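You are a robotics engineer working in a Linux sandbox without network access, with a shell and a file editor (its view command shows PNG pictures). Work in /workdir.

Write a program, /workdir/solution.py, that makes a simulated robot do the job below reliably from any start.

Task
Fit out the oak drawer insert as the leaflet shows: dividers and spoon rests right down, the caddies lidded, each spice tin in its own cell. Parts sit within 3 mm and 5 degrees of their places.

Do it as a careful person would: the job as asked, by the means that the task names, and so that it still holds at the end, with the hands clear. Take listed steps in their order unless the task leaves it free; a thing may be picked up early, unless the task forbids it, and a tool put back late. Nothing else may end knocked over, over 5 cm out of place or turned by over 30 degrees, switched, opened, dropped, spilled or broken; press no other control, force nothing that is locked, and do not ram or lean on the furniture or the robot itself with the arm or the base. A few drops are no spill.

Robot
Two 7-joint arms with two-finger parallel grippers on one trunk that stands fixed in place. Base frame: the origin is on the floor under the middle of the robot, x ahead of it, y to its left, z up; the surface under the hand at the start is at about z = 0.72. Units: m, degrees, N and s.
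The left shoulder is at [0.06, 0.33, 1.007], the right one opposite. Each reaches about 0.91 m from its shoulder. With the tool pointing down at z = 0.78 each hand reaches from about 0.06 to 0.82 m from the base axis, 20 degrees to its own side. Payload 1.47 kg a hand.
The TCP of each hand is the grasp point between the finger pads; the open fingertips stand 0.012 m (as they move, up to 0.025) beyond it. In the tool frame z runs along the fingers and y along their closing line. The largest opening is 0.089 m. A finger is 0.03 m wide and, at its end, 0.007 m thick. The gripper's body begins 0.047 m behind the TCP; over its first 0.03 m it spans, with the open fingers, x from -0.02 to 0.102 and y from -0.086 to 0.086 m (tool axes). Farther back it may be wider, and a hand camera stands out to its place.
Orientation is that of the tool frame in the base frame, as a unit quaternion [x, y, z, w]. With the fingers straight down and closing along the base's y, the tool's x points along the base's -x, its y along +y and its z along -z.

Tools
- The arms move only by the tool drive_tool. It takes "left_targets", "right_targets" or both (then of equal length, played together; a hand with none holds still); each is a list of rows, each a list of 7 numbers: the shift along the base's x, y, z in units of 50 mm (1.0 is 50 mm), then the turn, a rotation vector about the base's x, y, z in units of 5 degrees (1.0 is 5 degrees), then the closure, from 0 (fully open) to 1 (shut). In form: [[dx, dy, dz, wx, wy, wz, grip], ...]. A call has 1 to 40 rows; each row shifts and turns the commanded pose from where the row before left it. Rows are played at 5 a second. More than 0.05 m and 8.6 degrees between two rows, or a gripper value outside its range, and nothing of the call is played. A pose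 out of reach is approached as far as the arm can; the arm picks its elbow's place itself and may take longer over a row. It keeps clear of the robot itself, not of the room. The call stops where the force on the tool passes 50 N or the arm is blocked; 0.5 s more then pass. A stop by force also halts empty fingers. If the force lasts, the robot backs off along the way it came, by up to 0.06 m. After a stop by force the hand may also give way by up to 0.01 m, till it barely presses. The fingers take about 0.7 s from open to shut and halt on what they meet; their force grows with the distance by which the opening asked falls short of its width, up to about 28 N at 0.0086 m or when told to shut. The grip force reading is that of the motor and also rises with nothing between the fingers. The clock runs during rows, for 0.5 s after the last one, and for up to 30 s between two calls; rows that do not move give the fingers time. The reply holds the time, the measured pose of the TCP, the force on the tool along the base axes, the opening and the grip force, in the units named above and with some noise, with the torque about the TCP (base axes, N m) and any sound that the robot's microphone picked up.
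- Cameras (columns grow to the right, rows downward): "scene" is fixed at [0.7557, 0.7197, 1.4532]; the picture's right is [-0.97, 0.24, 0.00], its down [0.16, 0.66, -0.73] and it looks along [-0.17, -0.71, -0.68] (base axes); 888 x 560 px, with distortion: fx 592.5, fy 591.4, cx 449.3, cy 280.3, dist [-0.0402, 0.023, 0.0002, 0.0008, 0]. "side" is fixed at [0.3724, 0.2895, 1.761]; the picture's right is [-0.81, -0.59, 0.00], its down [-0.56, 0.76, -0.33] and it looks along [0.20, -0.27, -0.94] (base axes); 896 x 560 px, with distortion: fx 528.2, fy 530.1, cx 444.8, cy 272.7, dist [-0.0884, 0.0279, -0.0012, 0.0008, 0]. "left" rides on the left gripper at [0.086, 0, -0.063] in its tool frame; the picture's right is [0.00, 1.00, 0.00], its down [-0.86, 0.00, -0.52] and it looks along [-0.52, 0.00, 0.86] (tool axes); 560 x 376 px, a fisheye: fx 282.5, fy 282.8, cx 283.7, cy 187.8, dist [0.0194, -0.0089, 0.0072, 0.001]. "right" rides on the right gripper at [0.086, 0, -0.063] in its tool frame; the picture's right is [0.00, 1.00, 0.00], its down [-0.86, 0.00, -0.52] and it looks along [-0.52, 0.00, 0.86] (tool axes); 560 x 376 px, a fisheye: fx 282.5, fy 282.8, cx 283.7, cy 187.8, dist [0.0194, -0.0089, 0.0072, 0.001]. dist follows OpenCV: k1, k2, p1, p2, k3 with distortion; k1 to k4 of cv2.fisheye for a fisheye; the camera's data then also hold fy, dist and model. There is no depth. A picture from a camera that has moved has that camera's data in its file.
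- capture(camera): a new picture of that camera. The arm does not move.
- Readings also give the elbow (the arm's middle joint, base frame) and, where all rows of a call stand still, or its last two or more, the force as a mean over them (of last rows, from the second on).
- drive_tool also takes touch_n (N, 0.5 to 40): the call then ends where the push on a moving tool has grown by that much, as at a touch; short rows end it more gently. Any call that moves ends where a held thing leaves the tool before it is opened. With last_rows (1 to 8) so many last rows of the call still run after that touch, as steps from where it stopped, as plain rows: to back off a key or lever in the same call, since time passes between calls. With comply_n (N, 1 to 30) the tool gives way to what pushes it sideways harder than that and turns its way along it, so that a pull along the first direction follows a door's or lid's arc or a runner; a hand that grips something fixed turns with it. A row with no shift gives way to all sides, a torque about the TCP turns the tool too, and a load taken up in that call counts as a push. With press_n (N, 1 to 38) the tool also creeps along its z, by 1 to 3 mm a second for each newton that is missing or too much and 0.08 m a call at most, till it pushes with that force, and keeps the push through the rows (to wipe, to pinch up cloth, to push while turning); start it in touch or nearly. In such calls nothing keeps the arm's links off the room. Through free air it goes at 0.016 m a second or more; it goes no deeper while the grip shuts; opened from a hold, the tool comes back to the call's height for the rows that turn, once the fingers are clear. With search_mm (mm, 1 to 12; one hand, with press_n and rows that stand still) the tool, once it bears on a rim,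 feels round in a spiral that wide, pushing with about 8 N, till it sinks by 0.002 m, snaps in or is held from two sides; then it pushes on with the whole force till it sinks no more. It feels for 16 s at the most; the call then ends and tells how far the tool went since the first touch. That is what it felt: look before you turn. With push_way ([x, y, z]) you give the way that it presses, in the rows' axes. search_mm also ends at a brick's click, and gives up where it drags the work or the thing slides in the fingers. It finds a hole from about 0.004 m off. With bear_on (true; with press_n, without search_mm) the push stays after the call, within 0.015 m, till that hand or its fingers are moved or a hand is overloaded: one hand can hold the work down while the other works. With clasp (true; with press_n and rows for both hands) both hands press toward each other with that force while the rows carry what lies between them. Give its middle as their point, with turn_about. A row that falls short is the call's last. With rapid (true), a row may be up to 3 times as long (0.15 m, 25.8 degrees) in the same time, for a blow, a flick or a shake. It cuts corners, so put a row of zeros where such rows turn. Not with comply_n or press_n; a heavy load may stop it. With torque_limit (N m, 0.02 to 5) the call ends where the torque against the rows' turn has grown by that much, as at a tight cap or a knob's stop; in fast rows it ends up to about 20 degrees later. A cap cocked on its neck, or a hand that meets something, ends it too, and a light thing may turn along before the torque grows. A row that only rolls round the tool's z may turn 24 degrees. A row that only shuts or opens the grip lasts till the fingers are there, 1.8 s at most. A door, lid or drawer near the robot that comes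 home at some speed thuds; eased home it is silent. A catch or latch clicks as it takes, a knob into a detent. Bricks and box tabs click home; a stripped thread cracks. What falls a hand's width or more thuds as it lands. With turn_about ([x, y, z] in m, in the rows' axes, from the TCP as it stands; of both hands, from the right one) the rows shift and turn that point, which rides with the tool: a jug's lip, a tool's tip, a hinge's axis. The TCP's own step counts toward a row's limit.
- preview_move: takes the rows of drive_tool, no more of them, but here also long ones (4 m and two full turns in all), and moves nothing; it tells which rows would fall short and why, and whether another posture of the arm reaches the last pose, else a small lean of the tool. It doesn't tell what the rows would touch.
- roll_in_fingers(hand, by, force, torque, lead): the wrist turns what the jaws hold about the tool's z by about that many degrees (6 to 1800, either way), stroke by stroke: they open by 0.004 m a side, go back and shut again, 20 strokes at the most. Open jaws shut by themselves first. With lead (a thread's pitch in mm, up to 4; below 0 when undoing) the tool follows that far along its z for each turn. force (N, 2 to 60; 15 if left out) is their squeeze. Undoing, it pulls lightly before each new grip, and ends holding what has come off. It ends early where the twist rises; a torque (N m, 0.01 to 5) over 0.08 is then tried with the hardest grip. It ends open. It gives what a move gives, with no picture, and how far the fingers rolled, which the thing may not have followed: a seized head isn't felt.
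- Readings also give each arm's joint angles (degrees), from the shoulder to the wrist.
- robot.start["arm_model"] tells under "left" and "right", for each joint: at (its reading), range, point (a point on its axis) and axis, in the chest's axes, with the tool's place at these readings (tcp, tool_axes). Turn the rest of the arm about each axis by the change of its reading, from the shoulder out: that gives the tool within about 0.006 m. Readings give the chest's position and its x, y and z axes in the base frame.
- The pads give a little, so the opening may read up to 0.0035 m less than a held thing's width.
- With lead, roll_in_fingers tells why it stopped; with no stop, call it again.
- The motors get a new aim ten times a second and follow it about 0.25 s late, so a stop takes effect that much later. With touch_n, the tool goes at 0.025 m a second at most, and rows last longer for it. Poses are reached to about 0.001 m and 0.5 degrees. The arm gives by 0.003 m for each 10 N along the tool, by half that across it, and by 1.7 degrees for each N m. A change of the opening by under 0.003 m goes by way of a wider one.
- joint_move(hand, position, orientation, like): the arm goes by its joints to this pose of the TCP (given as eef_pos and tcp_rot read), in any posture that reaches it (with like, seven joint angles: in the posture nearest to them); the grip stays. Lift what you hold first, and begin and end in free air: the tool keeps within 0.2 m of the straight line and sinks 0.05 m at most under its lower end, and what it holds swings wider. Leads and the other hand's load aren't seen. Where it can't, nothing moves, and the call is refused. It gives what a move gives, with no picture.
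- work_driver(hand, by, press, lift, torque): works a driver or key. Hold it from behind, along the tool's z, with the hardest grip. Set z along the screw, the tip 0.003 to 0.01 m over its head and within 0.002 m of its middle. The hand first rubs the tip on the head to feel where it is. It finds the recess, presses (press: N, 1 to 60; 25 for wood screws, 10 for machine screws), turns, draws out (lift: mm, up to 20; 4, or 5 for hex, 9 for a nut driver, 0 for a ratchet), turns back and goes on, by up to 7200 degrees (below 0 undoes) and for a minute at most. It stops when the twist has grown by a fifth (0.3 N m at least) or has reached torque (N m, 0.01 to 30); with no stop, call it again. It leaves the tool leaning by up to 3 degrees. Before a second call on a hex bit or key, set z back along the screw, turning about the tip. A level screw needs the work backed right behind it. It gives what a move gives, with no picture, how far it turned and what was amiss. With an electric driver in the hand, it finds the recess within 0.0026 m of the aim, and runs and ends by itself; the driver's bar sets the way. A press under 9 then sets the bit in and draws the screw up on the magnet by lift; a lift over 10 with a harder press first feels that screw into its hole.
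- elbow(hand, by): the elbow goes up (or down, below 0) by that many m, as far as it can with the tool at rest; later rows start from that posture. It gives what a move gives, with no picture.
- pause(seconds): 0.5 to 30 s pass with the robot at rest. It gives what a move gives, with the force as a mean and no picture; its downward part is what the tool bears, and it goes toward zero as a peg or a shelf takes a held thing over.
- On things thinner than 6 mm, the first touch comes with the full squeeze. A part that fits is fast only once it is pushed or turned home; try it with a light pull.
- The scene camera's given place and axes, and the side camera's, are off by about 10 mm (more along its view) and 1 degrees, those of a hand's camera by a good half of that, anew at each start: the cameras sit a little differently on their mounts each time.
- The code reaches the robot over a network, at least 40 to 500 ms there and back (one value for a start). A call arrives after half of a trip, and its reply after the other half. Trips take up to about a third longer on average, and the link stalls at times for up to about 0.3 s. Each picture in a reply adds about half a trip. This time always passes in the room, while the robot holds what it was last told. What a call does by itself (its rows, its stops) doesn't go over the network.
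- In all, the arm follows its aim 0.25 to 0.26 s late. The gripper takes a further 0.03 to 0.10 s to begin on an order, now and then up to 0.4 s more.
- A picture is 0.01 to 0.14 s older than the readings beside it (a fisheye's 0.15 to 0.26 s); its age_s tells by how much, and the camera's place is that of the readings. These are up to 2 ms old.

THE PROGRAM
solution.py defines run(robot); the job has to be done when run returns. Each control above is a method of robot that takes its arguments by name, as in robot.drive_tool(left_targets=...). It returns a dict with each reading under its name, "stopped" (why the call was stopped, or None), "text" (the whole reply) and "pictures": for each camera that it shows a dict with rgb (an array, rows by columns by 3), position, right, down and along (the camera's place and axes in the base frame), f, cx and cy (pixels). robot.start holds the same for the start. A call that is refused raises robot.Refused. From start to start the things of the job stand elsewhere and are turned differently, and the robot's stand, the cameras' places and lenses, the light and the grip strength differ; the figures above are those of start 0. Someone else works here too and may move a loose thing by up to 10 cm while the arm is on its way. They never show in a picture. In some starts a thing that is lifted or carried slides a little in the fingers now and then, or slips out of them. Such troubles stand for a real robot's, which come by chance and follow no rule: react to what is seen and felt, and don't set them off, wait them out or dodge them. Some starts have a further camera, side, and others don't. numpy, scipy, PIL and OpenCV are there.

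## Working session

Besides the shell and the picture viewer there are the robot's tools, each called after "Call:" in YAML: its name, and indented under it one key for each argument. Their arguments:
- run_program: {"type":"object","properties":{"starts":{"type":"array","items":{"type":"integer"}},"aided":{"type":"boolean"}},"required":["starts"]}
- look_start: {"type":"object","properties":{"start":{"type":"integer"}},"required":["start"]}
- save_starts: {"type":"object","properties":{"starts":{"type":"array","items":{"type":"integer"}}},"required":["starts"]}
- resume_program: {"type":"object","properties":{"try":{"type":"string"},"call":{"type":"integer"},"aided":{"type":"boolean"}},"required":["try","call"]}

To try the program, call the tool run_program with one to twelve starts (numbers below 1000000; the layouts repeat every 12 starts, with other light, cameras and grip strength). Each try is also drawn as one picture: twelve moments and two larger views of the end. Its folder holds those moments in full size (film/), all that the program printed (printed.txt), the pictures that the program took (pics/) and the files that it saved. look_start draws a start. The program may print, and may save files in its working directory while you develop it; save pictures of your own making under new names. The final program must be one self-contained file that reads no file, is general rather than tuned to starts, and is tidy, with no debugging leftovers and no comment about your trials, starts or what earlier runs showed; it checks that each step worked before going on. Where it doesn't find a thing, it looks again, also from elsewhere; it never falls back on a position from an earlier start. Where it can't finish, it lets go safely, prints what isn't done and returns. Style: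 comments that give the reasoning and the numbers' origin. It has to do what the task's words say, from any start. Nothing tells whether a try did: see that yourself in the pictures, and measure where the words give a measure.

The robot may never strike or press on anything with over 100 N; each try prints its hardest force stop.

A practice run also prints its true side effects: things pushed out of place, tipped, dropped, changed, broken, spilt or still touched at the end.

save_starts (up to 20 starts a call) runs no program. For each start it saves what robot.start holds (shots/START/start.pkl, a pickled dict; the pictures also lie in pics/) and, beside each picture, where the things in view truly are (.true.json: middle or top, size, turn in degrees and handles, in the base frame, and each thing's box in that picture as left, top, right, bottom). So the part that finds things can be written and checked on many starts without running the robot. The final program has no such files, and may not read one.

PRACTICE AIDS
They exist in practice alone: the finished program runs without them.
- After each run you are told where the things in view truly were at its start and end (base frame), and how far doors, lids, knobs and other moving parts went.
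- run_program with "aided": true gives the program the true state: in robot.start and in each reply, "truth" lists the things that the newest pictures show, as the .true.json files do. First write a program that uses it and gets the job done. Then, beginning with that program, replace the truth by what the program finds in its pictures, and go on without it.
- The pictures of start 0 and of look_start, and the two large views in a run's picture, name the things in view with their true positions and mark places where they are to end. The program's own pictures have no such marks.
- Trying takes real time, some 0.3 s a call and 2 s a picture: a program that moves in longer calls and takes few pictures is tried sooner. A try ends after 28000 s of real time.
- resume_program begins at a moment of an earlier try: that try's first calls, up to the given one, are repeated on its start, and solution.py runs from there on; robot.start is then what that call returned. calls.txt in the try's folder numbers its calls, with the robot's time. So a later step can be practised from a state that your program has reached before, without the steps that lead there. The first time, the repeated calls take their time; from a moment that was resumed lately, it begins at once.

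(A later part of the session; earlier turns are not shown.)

```bash
cd /workdir; ls; wc -l src/*.py; cat src/70_job.py
```

```text
build.sh
dev
keep_010.py
keep_021.py
keeppics
lg
pics
raw
runs
shots
solution.py
src
src_010
src_016b
src_019b
src_020
start0
view
    13 src/00_head.py
   204 src/10_geometry.py
   201 src/20_kit.py
   383 src/30_vision.py
   209 src/40_arms.py
   203 src/50_bench.py
   270 src/60_plans.py
   565 src/70_job.py
    72 src/90_debug.py
  2120 total


# ================================================================ the job

SAFE = 120              # mm over the table at which an empty hand travels: the lids' knobs end at 90
SQUEEZE = 10            # the grip is at its hardest when asked for 8.6 mm less than the width
IN_PLACE = (2.5, 4)     # mm and degrees: the 3 and 5 asked for, less what the pictures may be off by
TRIES = 12              # for each place


class Job:
    """The work itself. Each action checks its outcome and raises Mishap if that isn't as it should be."""

    def __init__(self, robot):
        self.arms, self.bench = Arms(robot), Bench()
        self.planner = Planner(self.bench, self.arms.hands)
        self.load = None
        self.doubted = []                                   # things to be found anew once the hands are free
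        self.tries = collections.Counter()
        self.searched = collections.defaultdict(list)       # part: the spots where it was sought in vain

    # ------------------------------------------------------------ getting about

    def lifted(self, tool, height, way=UP):
        """A tool's pose drawn back along a way, if need be, till all of the hand is that high over the table."""
        lowest = apply(tool, hand_shape(WIDEST / 2).points)[:, 2].min() - self.bench.table
        return pose(way / way[2] * max(0, height - lowest)) @ tool

    def rise(self, hands):
        """Take empty hands straight up to where they can travel."""
        if any(self.lifted(hand.at, SAFE - 10)[2, 3] > hand.at[2, 3] for hand in hands):
            self.arms.move({hand: self.lifted(hand.at, SAFE) for hand in hands}, 25)
        for hand in hands:
            self.arms.raise_elbow(hand)

    def home(self, hand):
        """Where a hand waits: on its own side, out of the other's way and well above the table."""
        return pose((400, 400 * hand.side, self.bench.table + 250), attitude(0))

    def park(self, hand):
        if not hand.parked:
            self.rise([hand])
            hand.closure = 0.0
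            self.arms.move({hand: self.home(hand)})
            self.arms.unwind(hand, self.home(hand))
            hand.parked = True

    def travel(self, targets):
        """Take empty hands up, across and down, with the other one out of the way."""
        for hand in self.arms.hands:
            if hand not in targets:
                self.park(hand)
        self.rise(targets)
        over = {hand: self.lifted(tool, SAFE) for hand, tool in targets.items()}
        self.arms.go(over)
        if any(over[hand][2, 3] > tool[2, 3] + 1 for hand, tool in targets.items()):
            self.arms.go(targets, 25)

    def view_from(self, hand, tool):
        hand.closure = 0.0
        self.travel({hand: tool})
        return self.arms.look(hand)

    def views_from(self, stations):
        """Views from some pairs of a hand and a tool pose, but for those that the arm doesn't get to."""
        views = []
        for station in stations:
            self.attempt(lambda: views.append(self.view_from(*station)))
        if not views:
            raise Mishap("the arms can't get a view")
        return views

    def views_about(self, spot, first=45):
        """Views of a spot from straight above and from four sides, as far as the arms get there."""
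        spot = np.array([*np.clip(spot[:2], *BENCH), self.bench.table + 35])
        directions = [turn(0, 0, yaw) @ turn(0, 33, 0) @ UP for yaw in range(first, first + 360, 90)] + [UP]
        stations = [self.planner.view(spot, direction, self.bench.table + SAFE) for direction in directions]
        return self.views_from(sorted(filter(None, stations), key=lambda s: (s[0].parked, s[0].side, s[0].twist(s[1]))))

    # ------------------------------------------------------------ finding things

    def survey(self, back):
        """Pictures of the whole bench, each hand over its own half, from that much farther back and up.
        The camera looks 31 degrees back toward the fingers, so a tool tilted outward by nearly that
        looks straight down."""
        stations = [(420, 330, 210, 0, -20), (580, 390, 190, 0, -25), (720, 350, 190, 0, -30), (720, 180, 190, 0, -30),
                    (690, 30, 190, -10, -30), (560, 190, 190, 0, -25), (540, 20, 210, 0, -25), (450, 120, 170, 0, -10)]
        return self.views_from((hand, pose((x - back, y * hand.side, self.bench.table + z + back),
                                           attitude(0, tilt_x * hand.side, tilt_y)))
                               for hand in self.arms.hands for x, y, z, tilt_x, tilt_y in stations)

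    def views_round_insert(self, middle):
        """Near views of the insert with the hands turned and tilted every way, for calibrate()."""
        stations = [(0, 150, 150, -100, -20, 0), (20, 70, 140, -125, 0, 0), (-20, 140, 130, 0, 0, -10),
                    (0, 120, 150, 90, 0, 0), (0, 190, 140, 100, 20, 0)]
        return self.views_from((hand, pose(middle + (x, y * hand.side, z),
                                           attitude(yaw * hand.side, tilt_x * hand.side, tilt_y)))
                               for hand in self.arms.hands[::-1] for x, y, z, yaw, tilt_x, tilt_y in stations)

    def take_stock(self, back):
        """Find the insert, calibrate the cameras on it, and find the parts."""
        bench = self.bench
        for hand in self.arms.hands:
            hand.mount_error = np.eye(4)
            self.rise([hand])
            # The wrist may swing wide as it unwinds: this is done well away from the wall.
            self.arms.unwind(hand, pose((0, -100 * hand.side, 0)) @ self.home(hand))
        views = self.survey(back)
        insert = Thing(INSERT.shape, proposals(INSERT, [np.eye(3)], bench.table, 0, views, BENCH, [])[0])
        views += self.views_round_insert(insert.at[:3, 3])
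        calibrate(insert, views, [], self.arms.hands)
        # Its outline is the same either way round; the grooves and the channel aren't.
        reverse = Thing(INSERT.shape, insert.at @ pose(rotation=turn(0, 0, 180)))
        insert = max(insert, reverse, key=lambda way: support(way, views, [])[0])
        if calibrate(insert, views, [], self.arms.hands) < SEEN:
            raise Mishap("the insert isn't to be seen")
        bench.insert.at, bench.table = insert.at, insert.at[2, 3]
        log("insert", show(insert.at), [delta(h.mount_error, np.eye(4)) for h in self.arms.hands])  #D
        # A small part's edges may fit a bit of a large one, so the large ones go first. What is
        # found no longer misleads, which gives a second round a better chance.
        for part in 2 * sorted(bench.parts, key=lambda p: -p.shape.size.prod()):
            if part.at is None:
                bench.find(part, views)
        bench.note_layout()

    def confirm(self, thing, views):
        """Refine a thing's pose in new views; if they don't bear it out, it has to be found anew."""
        if not self.bench.confirm(thing, views):
            self.doubted.append(thing)
            raise Mishap(f"the {thing.name} isn't where it was")

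    def search(self):
        """Look for each thing that has gone astray: about where it last was, then ever farther off."""
        def stations(part):
            grid = spots((330, 550, 760), (-430, -220, 0, 200, 390), self.bench.table)
            last = grid[0] if part.last is None else apply(part.last, part.shape.middle)
            return [last, last] + sorted(grid, key=lambda spot: np.linalg.norm(spot - last))

        while True:
            wanted = [(part, spot) for part in self.bench.missing()
                      for spot in stations(part)[len(self.searched[part]):]]
            if not wanted:
                return
            part, spot = wanted[0]
            self.searched[part].append(spot)
            log("search", part.name, spot.round())  #D
            self.bench.take_in(part, self.views_about(spot, 45 * len(self.searched[part])), spot)
            if part.at is not None:
                del self.searched[part]

    # ------------------------------------------------------------ handling a part

    def pick(self, part, planner):
        """Plan, look at the part once more from just above it, and take hold of it; returns the plan."""
        arms, bench = self.arms, self.bench
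        for _ in range(3):
            plan, believed = planner(), part.corners
            if plan is None:
                return None
            log("plan", part.name, round(plan.cost, 1), plan.width, {h.name: (h.angles(part.at @ t).round(), t[:3, 3].round()) for h, t in plan.holds.items()})  #D
            # The fingers come in as steeply as the pads' planes allow.
            closing = part.at[:3, :3] @ next(iter(plan.holds.values()))[:3, 1]
            way, top = unit(UP - closing * closing[2]), part.corners[:, 2].max() - bench.table
            for hand in plan.holds:
                hand.closure = 0.0 if plan.width < 10 else float(max(0, 1 - (plan.width + 40) / WIDEST))
            around = max(top, 60, bench.top_under(part.corners, 70, part) - bench.table)
            self.travel({hand: self.lifted(part.at @ plan.lean @ hold, around + 12, way)
                         for hand, hold in plan.holds.items()})
            self.confirm(part, [arms.look(hand) for hand in plan.holds])
            if np.abs(part.corners - believed).max() < 4:       # else it has been moved: the grip is chosen anew
                break
        hands, tools = list(plan.holds), {hand: part.at @ plan.lean @ hold for hand, hold in plan.holds.items()}
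        part.failed += tools.values()           # till it has worked
        roomy = self.planner.room(np.array(list(tools.values())), plan.width, GAP, part).min() > 1
        arms.open_to(hands, plan.width + 2 * (GAP if roomy else TIGHT))
        over = {hand: self.lifted(tool, top + 3, way) for hand, tool in tools.items()}
        for targets, within in ((over, (1.2, 1.2, 2, 1, 1, 1)), (tools, (1, 1, 0.8, 1, 1, 1))):
            if arms.move(targets, 4, touch_n=5):
                raise Mishap(f"the fingers met something by the {part.name}")
            arms.settle(targets, within)
        self.load = self.close_on(part, plan, tools)
        del part.failed[-len(hands):]
        return plan

    def close_on(self, part, plan, tools):
        """Shut the fingers, which were to be at these tool poses; returns the load."""
        holds = {}
        for hand, tool in tools.items():
            # The pads centre the part and square it up; only errors within their plane remain.
            error = inverse(tool) @ hand.at
            holds[hand] = plan.holds[hand] @ pose(error[:3, 3] * [1, 0, 1], turn(0, turn_vector(error[:3, :3])[1], 0))
        self.arms.open_to(tools, plan.width - SQUEEZE)
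        if not all(hand.holds(plan.width) for hand in tools):
            self.arms.open_to(tools, max(plan.width, *(hand.opening for hand in tools)) + 2 * GAP)
            raise Mishap(f"the fingers didn't get the {part.name}")
        return Load(self.arms, part, holds, plan.width)

    def transport(self, place):
        """Lift the load and carry it to above a place, 15 mm clear of all that stands in between
        and of any part that may stand there unnoticed (62 mm)."""
        load, part = self.load, self.load.part
        swept = np.vstack(np.linspace(part.corners, apply(place, part.shape.corners), 30))
        height = max(self.bench.top_under(swept, 20, part), self.bench.table + 62) + 15
        load.carry(load.above(part.at, height), 12)
        inject(self, load.above(place, height))  #D
        load.carry(load.above(place, height))

    def let_go(self):
        """Open just enough to be free, so as to push nothing beside the part, and fully once well above it."""
        load, self.load = self.load, None
        self.arms.open_to(load.holds, max(load.width, *(hand.opening for hand in load.holds)) + 2 * TIGHT)
        self.arms.move({hand: self.lifted(hand.at, SAFE - 10) for hand in load.holds}, 10)
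        self.arms.open_to(load.holds, WIDEST)

    def set_down(self, rotations):
        """Put the load down on a free place, in the first of these rotations that the arms can manage."""
        load, part = self.load, self.load.part
        for rotation in rotations:
            costs = [(sum(self.planner.cost(hand, (at @ hold)[None], load.width, TIGHT, part)[0]
                          for hand, hold in load.holds.items()) + abs(at[1, 3]) / 100, at)
                     for at in self.planner.free_places(part, rotation)]
            cost, place = min(costs, key=lambda option: option[0], default=(np.inf, None))
            if np.isfinite(cost):
                break
        else:
            raise Mishap(f"there is no room to put the {part.name} down")
        self.transport(place)
        if not load.move(raised(place, 12), 5, touch_n=4):
            load.settle(raised(place, 12), (2, 2, 3, 0.7, 0.7, 2))
        load.move(raised(place, -10), 1.5, touch_n=4)
        level = angle(part.at[:3, 2], place[:3, 2]) <= 3
        self.bench.put(part, pose((*part.at[:2, 3], place[2, 3]), place[:3, :3]) if level else place)
        self.let_go()

    def free_hands(self):
        """Put down whatever is held. Failing that, sink till it rests on something and let go there."""
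        if self.load is None:
            return
        load = self.load
        self.doubted.append(load.part)          # whatever went wrong may have shifted it in the fingers
        try:
            if load.secure():
                return self.set_down([load.taken_from[:3, :3], load.part.at[:3, :3]])
        except Mishap as mishap:
            print(mishap)
        if any(hand.squeeze > 3 and hand.opening > 3 for hand in load.holds):
            sink = min(hand.at[2, 3] for hand in load.holds) - self.bench.table - 25
            self.arms.move({hand: raised(hand.at, -sink) for hand in load.holds}, 2.5, touch_n=4)
        load.follow()
        self.let_go()

    def stand_up(self, part, rotation):
        """Stand a part that can't be fitted from where it lies upright on a free place."""
        plan = self.pick(part, lambda: self.planner.upright(part, rotation))
        if plan is None:
            return False
        if plan.relay:
            # Long parts are brought clear of the kit before they are turned.
            self.load.carry(self.load.above(part.at, self.bench.table + SAFE), 12)
            shift = apply(plan.place, part.shape.middle) - part.middle
            self.load.carry(self.load.above(pose(shift) @ part.at, self.bench.table + SAFE))
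            self.load.carry(plan.place)
            self.take_over(part, plan.relay)
< truncated lines 293-332 >
... The fingers cling to wood better than wood does, once they press far harder than it weighs.
            self.arms.move({hand: pose(shift) @ hand.at}, 2, press_n=6)
        self.bench.lose(part, pose((hand.at - tool)[:3, 3] * (1, 1, 0)) @ part.at)
        return True

    def clasp(self, part):
        """Lift a long divider that no grip suits by its ends, between both hands, and lay it down
        in the open; returns False if that can't be done."""
        arms, plan = self.arms, self.planner.clasp(part)
        if plan is None:
            return False
        tools, shift = plan
        log("clasp", part.name, [(h.angles(t).round(), t[:3, 3].round()) for h, t in tools.items()], shift.round())  #D
        self.come_beside(part, tools)
        inward = {hand: unit((part.middle - tool[:3, 3]) * (1, 1, 0)) for hand, tool in tools.items()}
        if not arms.move({hand: pose((RUN_UP + 6) * inward[hand]) @ tools[hand] for hand in tools}, 1.5, touch_n=4):
            raise Mishap(f"the fingers didn't get the {part.name}")
        # The hands press only within a call, so 40 rows do it all: press, up, across, down to 3 mm over the table.
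        swept = np.vstack(np.linspace(part.corners, part.corners + shift, 30))
        up = (self.bench.top_under(swept, 30, part) + 25 - part.corners[:, 2].min()) * UP
        legs = ((3, 0 * UP), (8, up), (20, shift * (1, 1, 0)), (9, (shift[2] + 3) * UP - up))
        rows = [np.r_[leg / count, 0, 0, 0] for count, leg in legs for _ in range(count)]
        arms.play({hand: rows for hand in tools}, press_n=10, clasp=True)
        self.bench.lose(part, pose(np.mean([hand.at - tool for hand, tool in tools.items()], 0)[:3, 3]) @ part.at)
        arms.move({hand: pose(-12 * inward[hand]) @ hand.at for hand in tools}, 3)
        return True

    def take_over(self, part, plan):
        """Pass the load to the other hand, which comes in along its fingers, the last 60 mm by touch."""
        arms, (giver,), ((taker, hold),) = self.arms, self.load.holds, plan.holds.items()
        tool, width = part.at @ hold, self.load.width
        log("take over", taker.name, taker.angles(tool).round(), plan.width, hold[:3, 3].round())  #D
        arms.open_to([taker], plan.width + 2 * GAP)
        try:
            arms.go({taker: tool @ pose(-130 * UP)})
            arms.go({taker: tool @ pose(-60 * UP)}, 20)
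            arms.settle({taker: tool @ pose(-60 * UP)}, (1, 1, 1, 1, 1, 1))
            if arms.move({taker: tool}, 4, touch_n=4):
                raise Mishap(f"the fingers met something by the {part.name}")
            arms.settle({taker: tool}, (0.8, 0.8, 0.8, 1, 1, 1))
            self.load = self.close_on(part, plan, {taker: tool})
            self.load.taken_from = plan.place
            arms.open_to([giver], width + 2 * GAP)
        finally:
            spare = arms.other(*self.load.holds)
            arms.move({spare: spare.at @ pose(-110 * UP)}, 10)
            self.park(spare)

    # ------------------------------------------------------------ fitting a part

    def filler(self, number):
        """The part that is fitted in a place of the leaflet, or None."""
        return next((part for part in self.bench.parts if part.place == number), None)

    def target(self, number):
        """Where a place of the leaflet is now. A lid's is on its caddy, which has 1.5 mm of play."""
        seat = LEAFLET[number].seat
        if LEAFLET[number].kind is LID:
            caddies = [part.seat for part in self.bench.parts if part.kind is CADDY]
            caddy = min(caddies, key=lambda other: np.linalg.norm((other - seat)[:2, 3]))
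            seat = pose((*caddy[:2, 3], seat[2, 3]), turn(0, 0, bearing(caddy[:3, 0])))
        return self.bench.insert.at @ seat

    def accept(self, part, number):
        """Count a part as fitted if it is in that place."""
        mismatch = part.kind.mismatch(part.at, self.target(number))
        log("accept", part.name, np.round(mismatch, 2), (inverse(self.target(number)) @ part.at)[:3, 3].round(1))  #D
        if np.less(mismatch, IN_PLACE).all():
            part.place, part.seat = number, inverse(self.bench.insert.at) @ part.at
        return part.place == number

    def witness(self, part, holder):
        """A view of a held board's face, which its own hand's camera sees only edge on."""
        hand = self.arms.other(holder)
        out = unit(part.at[:3, 1] * [1, 1, 0] * np.sign(part.at[1, 1]) * hand.side)
        tool = pose(part.middle + 130 * out + 160 * UP, attitude(bearing(out), *20 * np.cross(UP, out)[:2]))
        self.arms.go({hand: tool})
        view = self.arms.look(hand)
        self.arms.go({hand: pose(80 * out) @ tool})
        # The two cameras differ by up to 1 mm: move this view so that it agrees on the insert.
        seen = Thing(INSERT.shape, self.bench.insert.at)
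        if fit(seen, [view], self.bench.scene(self.bench.insert), (1, 1, 0.5, 0.01, 0.01, 0.2)) > SEEN:
            view.given = self.bench.insert.at @ inverse(seen.at) @ view.given
        return view

    def look_in_hand(self, doubtful):
        """See where the insert is, and whether the part has slid in the fingers. The pick is more exact
        than this picture, so a slide within its error is believed only when there is doubt."""
        load, part, bench = self.load, self.load.part, self.bench
        views = [self.arms.look(hand) for hand in load.holds]
        load.follow()
        self.confirm(bench.insert, views)
        if part.kind is LONG:
            return
        (hand,), fits = load.holds, []
        # The error, at the part's corners, is greater for the hand's own camera, which sees it end on.
        view, error = (self.witness(part, hand), 1.8) if part.kind in (CROSS, REST) else (views[0], 2.8)
        scene = bench.scene(part) + [Thing(hand_shape(load.width), hand.at)] * (view.hand is not hand)
        # It may have sunk by nearly as much as the fingers reached down over it.
        for sink in np.arange(0, max(1, part.corners[:, 2].max() - hand.at[2, 3] + fingertip(load.width) - 4), 9):
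            seen = Thing(part.shape, raised(part.at, -sink), held=True)
            fits.append((fit(seen, [view], scene, (3, 1, 3, 0.1, 3, 3 if part.kind is LID else 0.1),
                             (6, 0, 6, 0, 7, 0), hand.at[:3, :3]) - 0.04 * (sink > 0), seen))
        score, seen = max(fits, key=lambda found: found[0])
        closing = hand.at[:3, 1]        # along this line the pads say more than the picture
        seen.at = pose(closing * (closing @ (part.middle - seen.middle))) @ seen.at
        slide = np.linalg.norm(seen.corners - part.corners, axis=1).max()
        log("hand fit", round(score, 2), round(slide, 1), (np.reshape(delta(seen.at, part.at), (2, 3)) @ hand.at[:3, :3]).round(1).ravel())  #D
        if score > 0.7 * SEEN and (slide > error or doubtful):
            load.holds[hand] = inverse(seen.at) @ hand.at
            load.follow()

    def lower(self, place, depth):
        """Put the load down into a place that is depth deep; returns whether it is well in.
        A push of 5 N is felt for sure, and doesn't yet turn a part in a shallow grip."""
        load, part = self.load, self.load.part
        if load.move(raised(place, depth + 3), 3, touch_n=5):
            return False
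        # The tightest places leave 0.5 mm a side; 0.25 degrees is 0.45 mm at a cross divider's end.
        load.settle(raised(place, depth + 3), (0.5, 0.5, 1.5, 0.6, 0.6, 0.25 if part.kind in (LONG, CROSS) else 0.6))
        # Little guides a tin or a caddy (3.5 and 1.5 mm of play): it is centred once more just over the floor.
        if part.kind in (CADDY, *TINS.values()) and not load.move(raised(place, 4), 1.5, touch_n=5):
            load.settle(raised(place, 3), (0.5, 0.5, 1.5, 0.8, 0.8, 5))
        # Friction in a groove may pass for the floor: it is pushed harder for as long as that takes it deeper.
        short = depth
        for force in (5, 7, 10, 10):
            before = short
            load.move(raised(place, -4), 1.5, touch_n=force)
            short = (part.corners - apply(place, part.shape.corners))[:, 2].max()
            log("lowered", round(short, 2), delta(part.at, place), [h.force for h in load.holds])  #D
            if short < 1.5 or (force > 5 and before - short < 1):
                break
        return short < max(2.5, 0.25 * depth)

    def fit_part(self, part, number):
        """Take a part to a place; returns False if no grip suits both ends."""
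        bench, arms = self.bench, self.arms
        plan = self.pick(part, lambda: self.planner.into(part, self.target(number)))
        if plan is None:
            return False
        turned = inverse(self.target(number)) @ plan.place          # by one of its symmetries
        depth = PLUG if part.kind is LID else RIM - LEAFLET[number].seat[2, 3]
        self.transport(raised(plan.place, depth + 15))
        # A divider has under 2 mm of play along its length: if it catches, it is tried farther along.
        shifts = (0, 0, -1.2, 1.2, -2.4, 2.4, -3.6, 3.6) if part.kind in (LONG, CROSS) else (0, 0, 0, 0)
        for attempt, along in enumerate(shifts):
            self.look_in_hand(attempt > 0)
            place = self.target(number) @ turned
            if self.lower(place @ pose((along, 0, 0)), depth):
                break
            self.load.carry(raised(place, depth + 18), 8)
        else:
            self.doubted.append(bench.insert)
            raise Mishap(f"the {part.name} doesn't go down")
        hands = list(self.load.holds)
        self.let_go()
        bench.put(part, place)
        views = [arms.look(hand) for hand in hands]
        if not (self.measure(part, views) and self.accept(part, number)):
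            raise Mishap(f"the {part.name} isn't seen in its place")
        return True

    def measure(self, part, views):
        """Fit a part that should be in the insert; returns whether it shows. One view can't tell
        height and lean from place, so those are left free only where there are views all round."""
        seen, swing = Thing(part.shape, part.at), 80 / part.shape.size.max()
        doubt = (1.5, 1.5, 1.5, 1, swing, swing) if len(views) > 2 else (1.5, 1.5, 0.01, 0.01, 0.01, swing)
        score = fit(seen, views, self.bench.scene(part), doubt, axes=part.at[:3, :3])
        log("measure", part.name, round(score, 2), delta(seen.at, part.at))  #D
        self.bench.put(part, seen.at if score > 0.7 * SEEN else None)
        return part.at is not None

    def fill(self, number):
        """Get one place filled, or one step nearer to that."""
        bench, kind = self.bench, LEAFLET[number].kind
        loose = [p for p in bench.parts if p.kind is kind and p.place is None and p.at is not None]
        if bench.insert.at is None or not loose:
            raise Mishap(f"the {'insert' if bench.insert.at is None else kind.name} isn't to be found")
        # One that has fallen may lie in the way of the others; else the nearest is the easiest.
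        part = min(loose, key=lambda p: (p.last is None, np.linalg.norm(p.middle[:2] - (300, 0))))
        log("==== step", number, part.name)  #D
        if self.accept(part, number):
            return
        # Where neither a grip nor a push will do, a loose part next to it is taken out of the way.
        distances = {p: part.beside(apply(p.at, p.shape.points)).min() for p in bench.parts
                     if p is not part and p.place is None and p.at is not None}
        for chosen in [part] + sorted((p for p in distances if distances[p] < 45), key=distances.get):
            try:
                if chosen.kind is kind:
                    moved = self.fit_part(chosen, number) or self.stand_up(chosen, self.target(number)[:3, :3])
                else:
                    moved = self.stand_up(chosen, turn(0, 0, bearing(chosen.at[:3, 0])))
                if moved or chosen is part and (self.clasp(part) or self.shove(part) or self.drag(part)):
                    return
            except (Mishap, self.arms.robot.Refused):
                self.doubted.append(chosen)
                raise
        self.doubted.append(part)       # it may lie otherwise than was thought
        raise Mishap(f"no grip suits the {part.name}")

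    def inspect(self, step):
        """Look at a finished step from all round, and again at the lids and tins next to it,
        which the fingers may have shifted."""
        bench = self.bench
        middle = np.mean([self.target(n)[:3, 3] for n, place in enumerate(LEAFLET) if place.step == step], 0)
        log("==== inspect", step)  #D
        views = self.views_about(middle)
        self.confirm(bench.insert, views)
        for part in bench.parts:
            number = part.place
            if number is not None and (LEAFLET[number].step == step or step >= 7 and LEAFLET[number].step >= 6):
                part.checked = self.measure(part, views) and self.accept(part, number)

    def undone(self):
        """The places that aren't yet filled and inspected."""
        return [n for n in range(len(LEAFLET)) if not (self.filler(n) and self.filler(n).checked)]

    def advance(self):
        """Work on the earliest step that isn't done; returns False when there is nothing more to try."""
        undone = self.undone()
        due = [n for n in undone if LEAFLET[n].step == LEAFLET[undone[0]].step]
        empty = [n for n in due if not self.filler(n)]
        # After three tries at one place the step's others come first, which may clear the way.
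        number = min(empty or due, key=lambda n: self.tries[n] // 3, default=None)
        if number is None or self.tries[number] >= TRIES:
            return False
        self.tries[number] += 1
        self.free_hands()
        while self.doubted:
            self.bench.lose(self.doubted.pop())
        self.search()
        if empty:
            self.fill(number)
        else:
            self.inspect(LEAFLET[number].step)
        return True

    def attempt(self, action):
        """Do something that may go wrong; returns its result, or True after a mishap."""
        try:
            return action()
        except (Mishap, self.arms.robot.Refused) as mishap:
            print("Mishap:", mishap)
            log("MISHAP", mishap)  #D
            return True

    def run(self):
        """Do the job as far as it can be done, clear the hands, and tell what is left."""
        for back in (0, 25, 50):
            if self.bench.insert.at is None:
                self.attempt(functools.partial(self.take_stock, back))
        going = self.bench.insert.at is not None
        while going:
            going = self.attempt(self.advance)
        self.attempt(self.free_hands)
        for hand in self.arms.hands:
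            self.attempt(functools.partial(self.park, hand))
        left = [LEAFLET[n].kind.name for n in self.undone()]
        print("Not done: " + ", ".join(left) if left else "All parts are in their places.")


def run(robot):
    Job(robot).run()
```

```bash
cd /workdir; cat src/00_head.py src/20_kit.py src/90_debug.py; cat build.sh
```

```text
"""Fit out the oak drawer insert as its leaflet shows.

The fits are tighter than the cameras' given places are exact, so all seeing is done with the two
hand cameras, calibrated on the insert itself: a model of each part is moved until its edges lie
on those in the pictures. The leaflet's steps are then taken in their order. Each part is looked at
again just before it is gripped, as someone may have moved it, and once more in the fingers, where
it may have slid. It is lowered by touch, and each finished step is measured from all round.
Whatever goes wrong ends in one routine: put down what is held, find again what is in doubt,
and take up the earliest step that isn't done.

Lengths are in mm, angles in degrees and forces in N; only the calls to the robot use its units.
A pose is a 4 by 4 matrix in the base frame, and a step is three shifts and three turns.
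"""


# ================================================================ the kit
# Sizes are measured on the parts. Each part's origin is the middle of its foot, with z up.
# In the insert, u runs along its length toward the cells and v across it.

FLOOR, RIM = 12, 56                     # heights of the insert's floor and of its walls
CHANNEL_U, CHANNEL_DEPTH = -94.3, 6     # the channel in the floor that takes the spoon rests
LONG_V, CROSS_U = (-34.5, 34.5), (55, 124)      # grooves for the dividers
ROWS_V, CELLS_U = (-69, 0, 69), (89.5, 158.5)   # middles of the 61 mm cells between them
SLOT = 9                                # grooves and notches, for dividers 8 mm thick
PLUG = 6                                # depth of a lid's plug
RACK = 5                                # how high the dividers stand in their racks


def comb(stuff, length, thickness, z, slots, width):
    """The boxes of a board along x that are left between slots."""
    return [box(stuff, x, thickness, z) for x in between(length, slots, width)]


def notched(stuff, length, thickness, back, root, tip, slots, width):
    """A board that is solid from height back to root and notched from there to tip. The notches'
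    mouths are chamfered, which a step of 1.1 mm stands for."""
    mouth = tip - 1.1 * np.sign(tip - root)
    return ([box(stuff, length, thickness, (back, root))]
            + comb(stuff, length, thickness, (root, mouth), slots, width)
            + comb(stuff, length, thickness, (mouth, tip), slots, width + 2.2))


def insert_solids():
    """Floor, 6 mm walls, and a 4 mm lining whose gaps are the grooves."""
    solids = [box(OAK, 398, 219, (0, FLOOR - CHANNEL_DEPTH))]
    solids += comb(OAK, 398, 219, (FLOOR - CHANNEL_DEPTH, FLOOR), [CHANNEL_U], 22)
    for side in (-1, 1):
        solids += [box(OAK, 398, (103.5 * side, 109.5 * side), (0, RIM)),
                   box(OAK, (193 * side, 199 * side), 207, (0, RIM))]
        solids += comb(OAK, 386, (99.5 * side, 103.5 * side), (0, RIM), CROSS_U, SLOT)
        solids += [box(OAK, (189 * side, 193 * side), v, (0, RIM)) for v in between(199, LONG_V, SLOT)]
    return solids


def rack_solids(length, slots):
    """A rack for dividers of that length, which stand on its 5 mm plate in the slots of two bars."""
    width, end = np.ptp(slots) + 30, 0.38 * length
    return [box(OAK, 2 * end, width, (-RACK, 0))] + [box(OAK, (side * end, side * (end - 20)), y, (0, 14))
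                                                     for side in (-1, 1) for y in between(width, slots, 10.5)]


def fingertip(opening):
    """How far the tips stand beyond the TCP: the fingers ride on 55 mm cranks, so the
    12 mm given for the open hand grow to 25 mm as it shuts."""
    return np.sqrt(55 ** 2 - (opening / 2 - 9) ** 2) - 30


def finger_solids(opening, margin=0.0):
    """Both fingers in the tool frame: 30 mm wide and 7 mm thick, with a rib from 6 mm up, then a joint."""
    tip, pad = fingertip(opening), opening / 2
    steps = ((7, -margin, 6), (13, 6 - margin, 40), (30, 40 - margin, 75))
    return [box(GRIPPER, 30 + 2 * margin, (side * pad, side * (pad + thick + margin)), (tip - a, tip - b))
            for side in (-1, 1) for thick, a, b in steps]


def skin(solid, pitch):
    """Points all over the faces of a box."""
    axes = [np.linspace(a, b, int(np.ceil((b - a) / pitch)) + 1) for a, b in solid[2]]
    points = np.array(list(itertools.product(*axes)))
    return points[((points == points.min(0)) | (points == points.max(0))).any(1)]


@functools.lru_cache(None)
def hand_shape(opening):
    """The hand in the tool frame: fingers, knuckles, body, its side box, the camera and the wrist.
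    Its points cover the surface, most closely near the tips."""
    solids = finger_solids(opening) + [
        box(GRIPPER, 40, 104 + 0.76 * opening, (fingertip(opening) - 55, -70)),
        box(GRIPPER, 76, 100, (-47, -140)), box(GRIPPER, (-55, -30), 36, (-78, -118)),
        box(GRIPPER, (70, 105), 32, (-63, -97)), box(GRIPPER, 90, 90, (-140, -290))]
    shape = Shape(solids)
    shape.points = np.vstack([skin(s, 4 + (fingertip(opening) - s[2][2][1]) / 6) for s in solids])
    return shape


def spots(x=0, y=0, z=0):
    """All points with these coordinates, each of which may be a number or a list."""
    return np.array(list(itertools.product(*map(np.atleast_1d, (x, y, z)))), float)


def both_ways(*values):
    return sorted({sign * value for value in values for sign in (-1, 1)})


Grip = collections.namedtuple("Grip", "tool width flaw")            # tool: its pose in the part's frame
ALONG_X, ALONG_Y, ALONG_Z = (0, 0, 90), (0, 0, 0), (90, 0, 0)       # turns of y onto a closing line


class Kind:
    """A kind of part. period: the turn about z after which it is the same again.
    pinches: where the pads may go, as (closing line, width, places of the pads' middle)."""

    def __init__(self, name, shape, period, pinches=()):
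        self.name, self.shape, self.period, self.pinches = name, shape, period, pinches
        self.stuffs = sorted(set(shape.stuff) - {STEEL})        # to spot it by: steel is as grey as the table
        self.symmetries = np.array([pose(rotation=turn(0, 0, yaw)) for yaw in range(0, 360, period)])

    def grip(self, closing, width, middle, swing):
        """Pads about a point of the part, the tool swung about the closing line. Its flaw grows as
        the contact narrows and as it moves out along the part, and is inf for a grip that won't do."""
        rotation = turn(*closing) @ turn(0, 180 + swing, 0)
        tool = pose(middle + rotation[:, 2] * (8 - fingertip(width)), rotation)     # tips 8 mm past the point
        pad = apply(tool, skin(box(GRIPPER, 30, (width / 2 - 0.8,) * 2, (-10, fingertip(width))), 1.5))
        touching = pad[self.shape.distance(pad) < 0.5] @ turn(*closing)
        contact = np.ptp(touching, axis=0)[[0, 2]].min() if len(touching) else 0
        # Less contact than three rows of these points span is lost to a millimetre's error.
        if contact < 4.3 or self.shape.distance(apply(tool, hand_shape(width + 5).points)).min() < 1.2:
            return Grip(tool, width, np.inf)
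        return Grip(tool, width, 60 / min(contact, 20) + abs(middle[0]) / 12)

    def grips(self):
        """All grips that will do. Near upright the swings are close, as reach is won there by the degree."""
        swings = both_ways(0, 8, 15, 22, 30, 45, 60, 75, 90, 105, 120, 135, 150, 165) + [180]
        grips = [self.grip(closing, width, middle, swing)
                 for closing, width, middles in self.pinches for middle in middles for swing in swings]
        return [grip for grip in grips if np.isfinite(grip.flaw)]

    def lies(self):
        """The ways that a fallen part may lie, as rotations, those flat on a face first. They are
        22.5 degrees apart, and for a long part so close that its ends are within 8 mm of one."""
        steps = max(4, round(self.shape.size[0] / 20))
        turns = itertools.product(np.arange(16) * 22.5, np.arange(-steps, steps + 1) * 90 / steps)
        lies = []
        for roll, pitch in sorted(turns, key=lambda t: t[0] % 90 + t[1] % 90):
            lie = turn(0, pitch, 0) @ turn(roll, 0, 0)
            known = [(self.symmetries[:, :3, :3] @ other[2] @ lie[2]).max() for other in lies]
            if np.ptp(self.shape.corners @ lie[2]) < 120 and max(known, default=0) < np.cos(np.radians(60 / steps)):
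                lies.append(lie)
        return lies

    def flips(self):
        """The turns about its middle that leave the part's outline much the same, though not the part."""
        size, middle, flips = self.shape.size, pose(self.shape.middle), [np.eye(4)]
        for rotation in Rotation.create_group("O").as_matrix():
            flip = middle @ pose(rotation=rotation) @ inverse(middle)
            alike = np.abs(np.abs(rotation) @ size - size).max() < 10
            if alike and min(self.mismatch(flip, known)[1] for known in flips) > 45:
                flips.append(flip)
        return flips[1:]

    def mismatch(self, at, other):
        """Distance between the middles and angle between two poses, which may differ by a symmetry."""
        change = inverse(other) @ at
        twist = wrapped(turn_vector(change[:3, :3])[2], self.period) if self.period >= 90 else 0
        shift = apply(change, self.shape.middle) - self.shape.middle
        return np.linalg.norm(shift), np.hypot(twist, angle(change[:3, 2], UP))


# Each kind's first pinch is the usual one; the others are for tight spots and for fallen parts.
# Points at or beyond a part's top make for shallow grips, whose tips stay above the insert's rim.
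FLAT = (0, 5.5, 8, 11, 14)              # pads on a lying board, with the tips clear of what it lies on
ENDWISE = (ALONG_Z, (-90, 0, 0))        # closing on a part's foot and top, either way round
INSERT = Kind("insert", Shape(insert_solids(), 4), 360)
LONG = Kind("long divider", Shape(notched(OAK, 384, 8, 0, 22, 44, CROSS_U, SLOT), 3), 360,
            [(closing, 8, spots(both_ways(0, 35, 85), z=(14, 30))) for closing in (ALONG_Y, (0, 0, 180))]
            + [(closing, 44, spots(both_ways(0, 35, 85), both_ways(*FLAT), 22)) for closing in ENDWISE])
CROSS = Kind("cross divider", Shape(notched(OAK, 205, 8, 44, 22, 0, LONG_V, SLOT), 2), 180,
             [(ALONG_Y, 8, spots(both_ways(0, 60, 85), z=(14, 30)))]
             + [(closing, 44, spots(both_ways(0, 60, 85, 100), FLAT, 22)) for closing in ENDWISE])
REST = Kind("spoon rest", Shape(notched(WALNUT, 58.8, 19.5, 0, 35, 50, (-18, 0, 18), 7.2), 2), 180,
            [(ALONG_Y, 19.5, np.r_[spots(both_ways(0, 18), z=(14, 28, 34, 44)), spots(z=(-3.4, 53.4)),
                                   spots(both_ways(26), z=22)]),
             (ALONG_X, 58.8, np.r_[spots(0, both_ways(0, 5, 10), (10, 22, 42)), spots(z=(-3.4, 53.4))])]
            + [(closing, 50, np.r_[spots(0, (0, 5, 10), 25), spots(both_ways(26), z=25)]) for closing in ENDWISE])
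CADDY = Kind("caddy", Shape([box(WALNUT, 58, 58, (0, 5))]
                            + [box(WALNUT, 58, (24 * s, 29 * s), (5, 58)) for s in (-1, 1)]
                            + [box(WALNUT, (24 * s, 29 * s), 48, (5, 58)) for s in (-1, 1)], 2), 90,
             [(ALONG_Y, 58, np.r_[spots(z=(2, 16, 30, 42, 54, 56, 58)), spots(both_ways(14, 27), z=29)])]
             + [(closing, 58, spots((0, 14, 27), z=29)) for closing in ENDWISE])
LID = Kind("lid", Shape([box(OAK, 47, 47, (0, PLUG)), box(OAK, 58, 58, (PLUG, 12)),
                         disc(WALNUT, 15.7, (12, 25.6))], 2), 90,
           [((0, 0, yaw), 16, spots(z=(22, 24, 26, 27.5))) for yaw in (0, 45)]
           + [(ALONG_Y, 58, spots(both_ways(0, 14, 27), z=(0, 6, 12)))])
TINS = {name: Kind(name + " tin", Shape([disc(STEEL, 52, (0, 1)), disc(STEEL, 54, (1, 48)),
                                         disc(colour, 56, (48, 61)), disc(colour, 54, (61, 62))], 2), 15,
                   [(ALONG_Y, 56, spots(both_ways(0, 8), z=(44, 54, 57, 60.5))), (ALONG_Y, 54, spots(z=(4, 16, 28)))]
                   + [(closing, 62, spots((0, 14, 24), z=31)) for closing in ENDWISE])
        for name, colour in (("pepper", BLACK), ("paprika", RED), ("thyme", GREEN), ("curry", YELLOW))}

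# The leaflet's steps: each part's place in the insert. Seen with the cells to the right, the
# caddies fill the far row, pepper and paprika the middle one, thyme and curry the near one.
# The tins' step counts as two here: the middle row is checked while fingers still fit in beside it.
Place = collections.namedtuple("Place", "step kind seat")
ACROSS = turn(0, 0, 90)
LEAFLET = ([Place(2, LONG, pose((0, v, FLOOR))) for v in LONG_V]
           + [Place(3, CROSS, pose((u, 0, FLOOR), ACROSS)) for u in CROSS_U[::-1]]
           + [Place(4, REST, pose((CHANNEL_U, v, FLOOR - CHANNEL_DEPTH), ACROSS)) for v in ROWS_V[::-1]]
           + [Place(5, CADDY, pose((u, ROWS_V[2], FLOOR))) for u in CELLS_U]
           + [Place(6, LID, pose((u, ROWS_V[2], FLOOR + 58 - PLUG))) for u in CELLS_U]
           + [Place(8 - row, TINS[name], pose((CELLS_U[column], ROWS_V[row], FLOOR))) for name, column, row
              in (("pepper", 0, 1), ("paprika", 1, 1), ("thyme", 0, 0), ("curry", 1, 0))])


import time as _time, pickle as _pickle
DROPS = [((0,1),.2),((2,3),.3),((7,8),.4),((9,10),.3),((11,12,13,14),.6)]
LANE = 1.0
NUDGE = 0.5
STOP = 9
_LOG = {"t": 0, "n": 0, "f": None, "truth": {}, "dropped": set()}
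np.set_printoptions(suppress=True, linewidth=250, legacy="1.25")
def log(*a):
    if _LOG["f"] is None: _LOG["f"] = open("log.txt", "w")
    print("%6.1f c%d cpu%d" % (_LOG["t"], _LOG["n"], _time.process_time()), *a, file=_LOG["f"], flush=True)
def show(T): return "%.1f %.1f %.1f yaw %.1f tilt %.1f" % (*T[:3, 3], np.degrees(np.arctan2(T[1, 0], T[0, 0])), angle(T[:3, 2], UP))
def delta(A, B): return difference(A, B).round(2).tolist()
def log_reply(r):
    _LOG["n"] += _LOG["t"] > 0 or r["t"] > 0; _LOG["t"] = r["t"]
    if "rng" not in _LOG: _LOG["rng"] = np.random.default_rng(int(abs(r["left_eef_pos"][0] + r["right_eef_pos"][1]) * 1e4))
    snd = [l for l in r["text"].split("\n") if "sound" in l.lower() or "thud" in l or "heard" in l]
    log("  >", *["%s %s o%.1f/%.0f F%s j%s" % (h[0], (1000 * np.array(r[h + "_eef_pos"])).round(1).tolist(), 1000 * r[h + "_opening"], r[h + "_finger_force"], np.round(r[h + "_wrist_force"]).astype(int).tolist(), np.round(r[h + "_joint angles"]).astype(int)[[2, 5, 6]].tolist() + [int(1000 * r[h + "_elbow"][1])]) for h in ("left", "right")], r["stopped"] or "", snd or "")
def log_picture(r, hand):
    _LOG["n"] += 1
    b = _LOG["job"].bench
    with open("pics.pkl", "ab") as f:
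        _pickle.dump(dict(n=_LOG["n"], hand=hand.name, at=hand.at, opening=hand.opening, mount=hand.mount_error, truth=r.get("truth"), scene=[(t.name, t.at) for t in b.scene() if t.name != "rack"], table=b.table,
                          racks=[(t.at, list(zip(t.shape.stuff, t.shape.round, np.stack([t.shape.centres - t.shape.halves, t.shape.centres + t.shape.halves], 2)))) for t in b.racks], spots=b.spots), f)
    for t in r.get("truth") or []:
        key = (t["name"], tuple(t["centre"]), t["yaw"], t["tilt"])
        if key not in _LOG["truth"]: _LOG["truth"][key] = 1; log("  truth", *key)
def inject(job, at):
    part, load, rng = job.load.part, job.load, _LOG["rng"]
    n = job.bench.parts.index(part)
    if "drops" not in _LOG:
        _LOG["drops"] = {int(rng.choice(c)) for c, p in DROPS if rng.uniform() < p}
        _LOG["nudge"] = int(rng.integers(1, 15)) if rng.uniform() < NUDGE else None
        _LOG["lane"] = int(rng.integers(4, 7)) if rng.uniform() < LANE else None
        log("DROPS", _LOG["drops"], _LOG["nudge"], _LOG["lane"])
    if n == _LOG["lane"] and angle(at[:3, 2], UP) < 3:
        _LOG["lane"] = None; I = job.bench.insert.at; flat = rng.uniform() < 0.65
        local = inverse(I) @ at
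        goal = I @ pose((-129 + rng.uniform(-6, 5) if flat else -177.5, local[1, 3], FLOOR + (26 if flat else 28)), turn(0, -30 * flat, 0) @ local[:3, :3])
        log("LANE", flat, show(goal))
        load.carry(at); load.carry(raised(goal, 40), 10); load.move(goal, 3, touch_n=4)
        keep = {h: h.closure for h in load.holds}
        job.arms.open_to(load.holds, load.width + 5)
        job.arms.move({h: h.at @ pose(-50 * UP) for h in load.holds}, 8)
        job.arms.open_to(load.holds, load.width - SQUEEZE)
        load.follow()
        if not load.secure(): raise Mishap("dropped on purpose")
    if n == _LOG["nudge"]:
        _LOG["nudge"] = None; b = job.bench
        b.put(b.insert, nudged(b.insert.at, np.r_[turn(0, 0, rng.uniform(0, 360))[:, 0] * rng.uniform(8, 90), 0, 0, rng.uniform(-12, 12)], b.insert.at[:3, 3]))
        log("NUDGE", show(b.insert.at))
    if n in _LOG["drops"] and n not in _LOG["dropped"]:
        _LOG["dropped"].add(n)
        share = rng.uniform(0.5 * (n < 4), 1)
        mid = nudged(part.at, share * difference(at, part.at), part.at[:3, 3])
        load.carry(mid)
        log("DROP", part.name, round(share, 2))
        keep = {h: h.closure for h in load.holds}
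        way = unit(at[:3, 3] - part.at[:3, 3]) * rng.uniform(3, 18)
        for h in load.holds: h.closure = float(max(0, 1 - (load.width + 4) / WIDEST))
        job.arms.play({h: [np.r_[way, 0, 0, 0]] * 2 + [np.zeros(6)] * 2 for h in load.holds})
        for h in load.holds: h.closure = keep[h]
        job.arms.play({h: [np.zeros(6)] * 3 for h in load.holds})
        load.follow()
        if not load.secure(): raise Mishap("dropped on purpose")
_init = Job.__init__
def _hook(self, robot): _LOG["job"] = self; _init(self, robot)
Job.__init__ = _hook
LEAFLET_ALL = LEAFLET
_undone = Job.undone
Job.undone = lambda self: [n for n in _undone(self) if LEAFLET[n].step <= STOP]
#!/bin/bash
cd /workdir
if [ "$1" = final ]; then cat src/0*.py src/[1-8]*.py | grep -v '  #D$' > solution.py; else cat src/[0-9]*.py > solution.py; fi
python3 -c "import ast;ast.parse(open('solution.py').read())"
```

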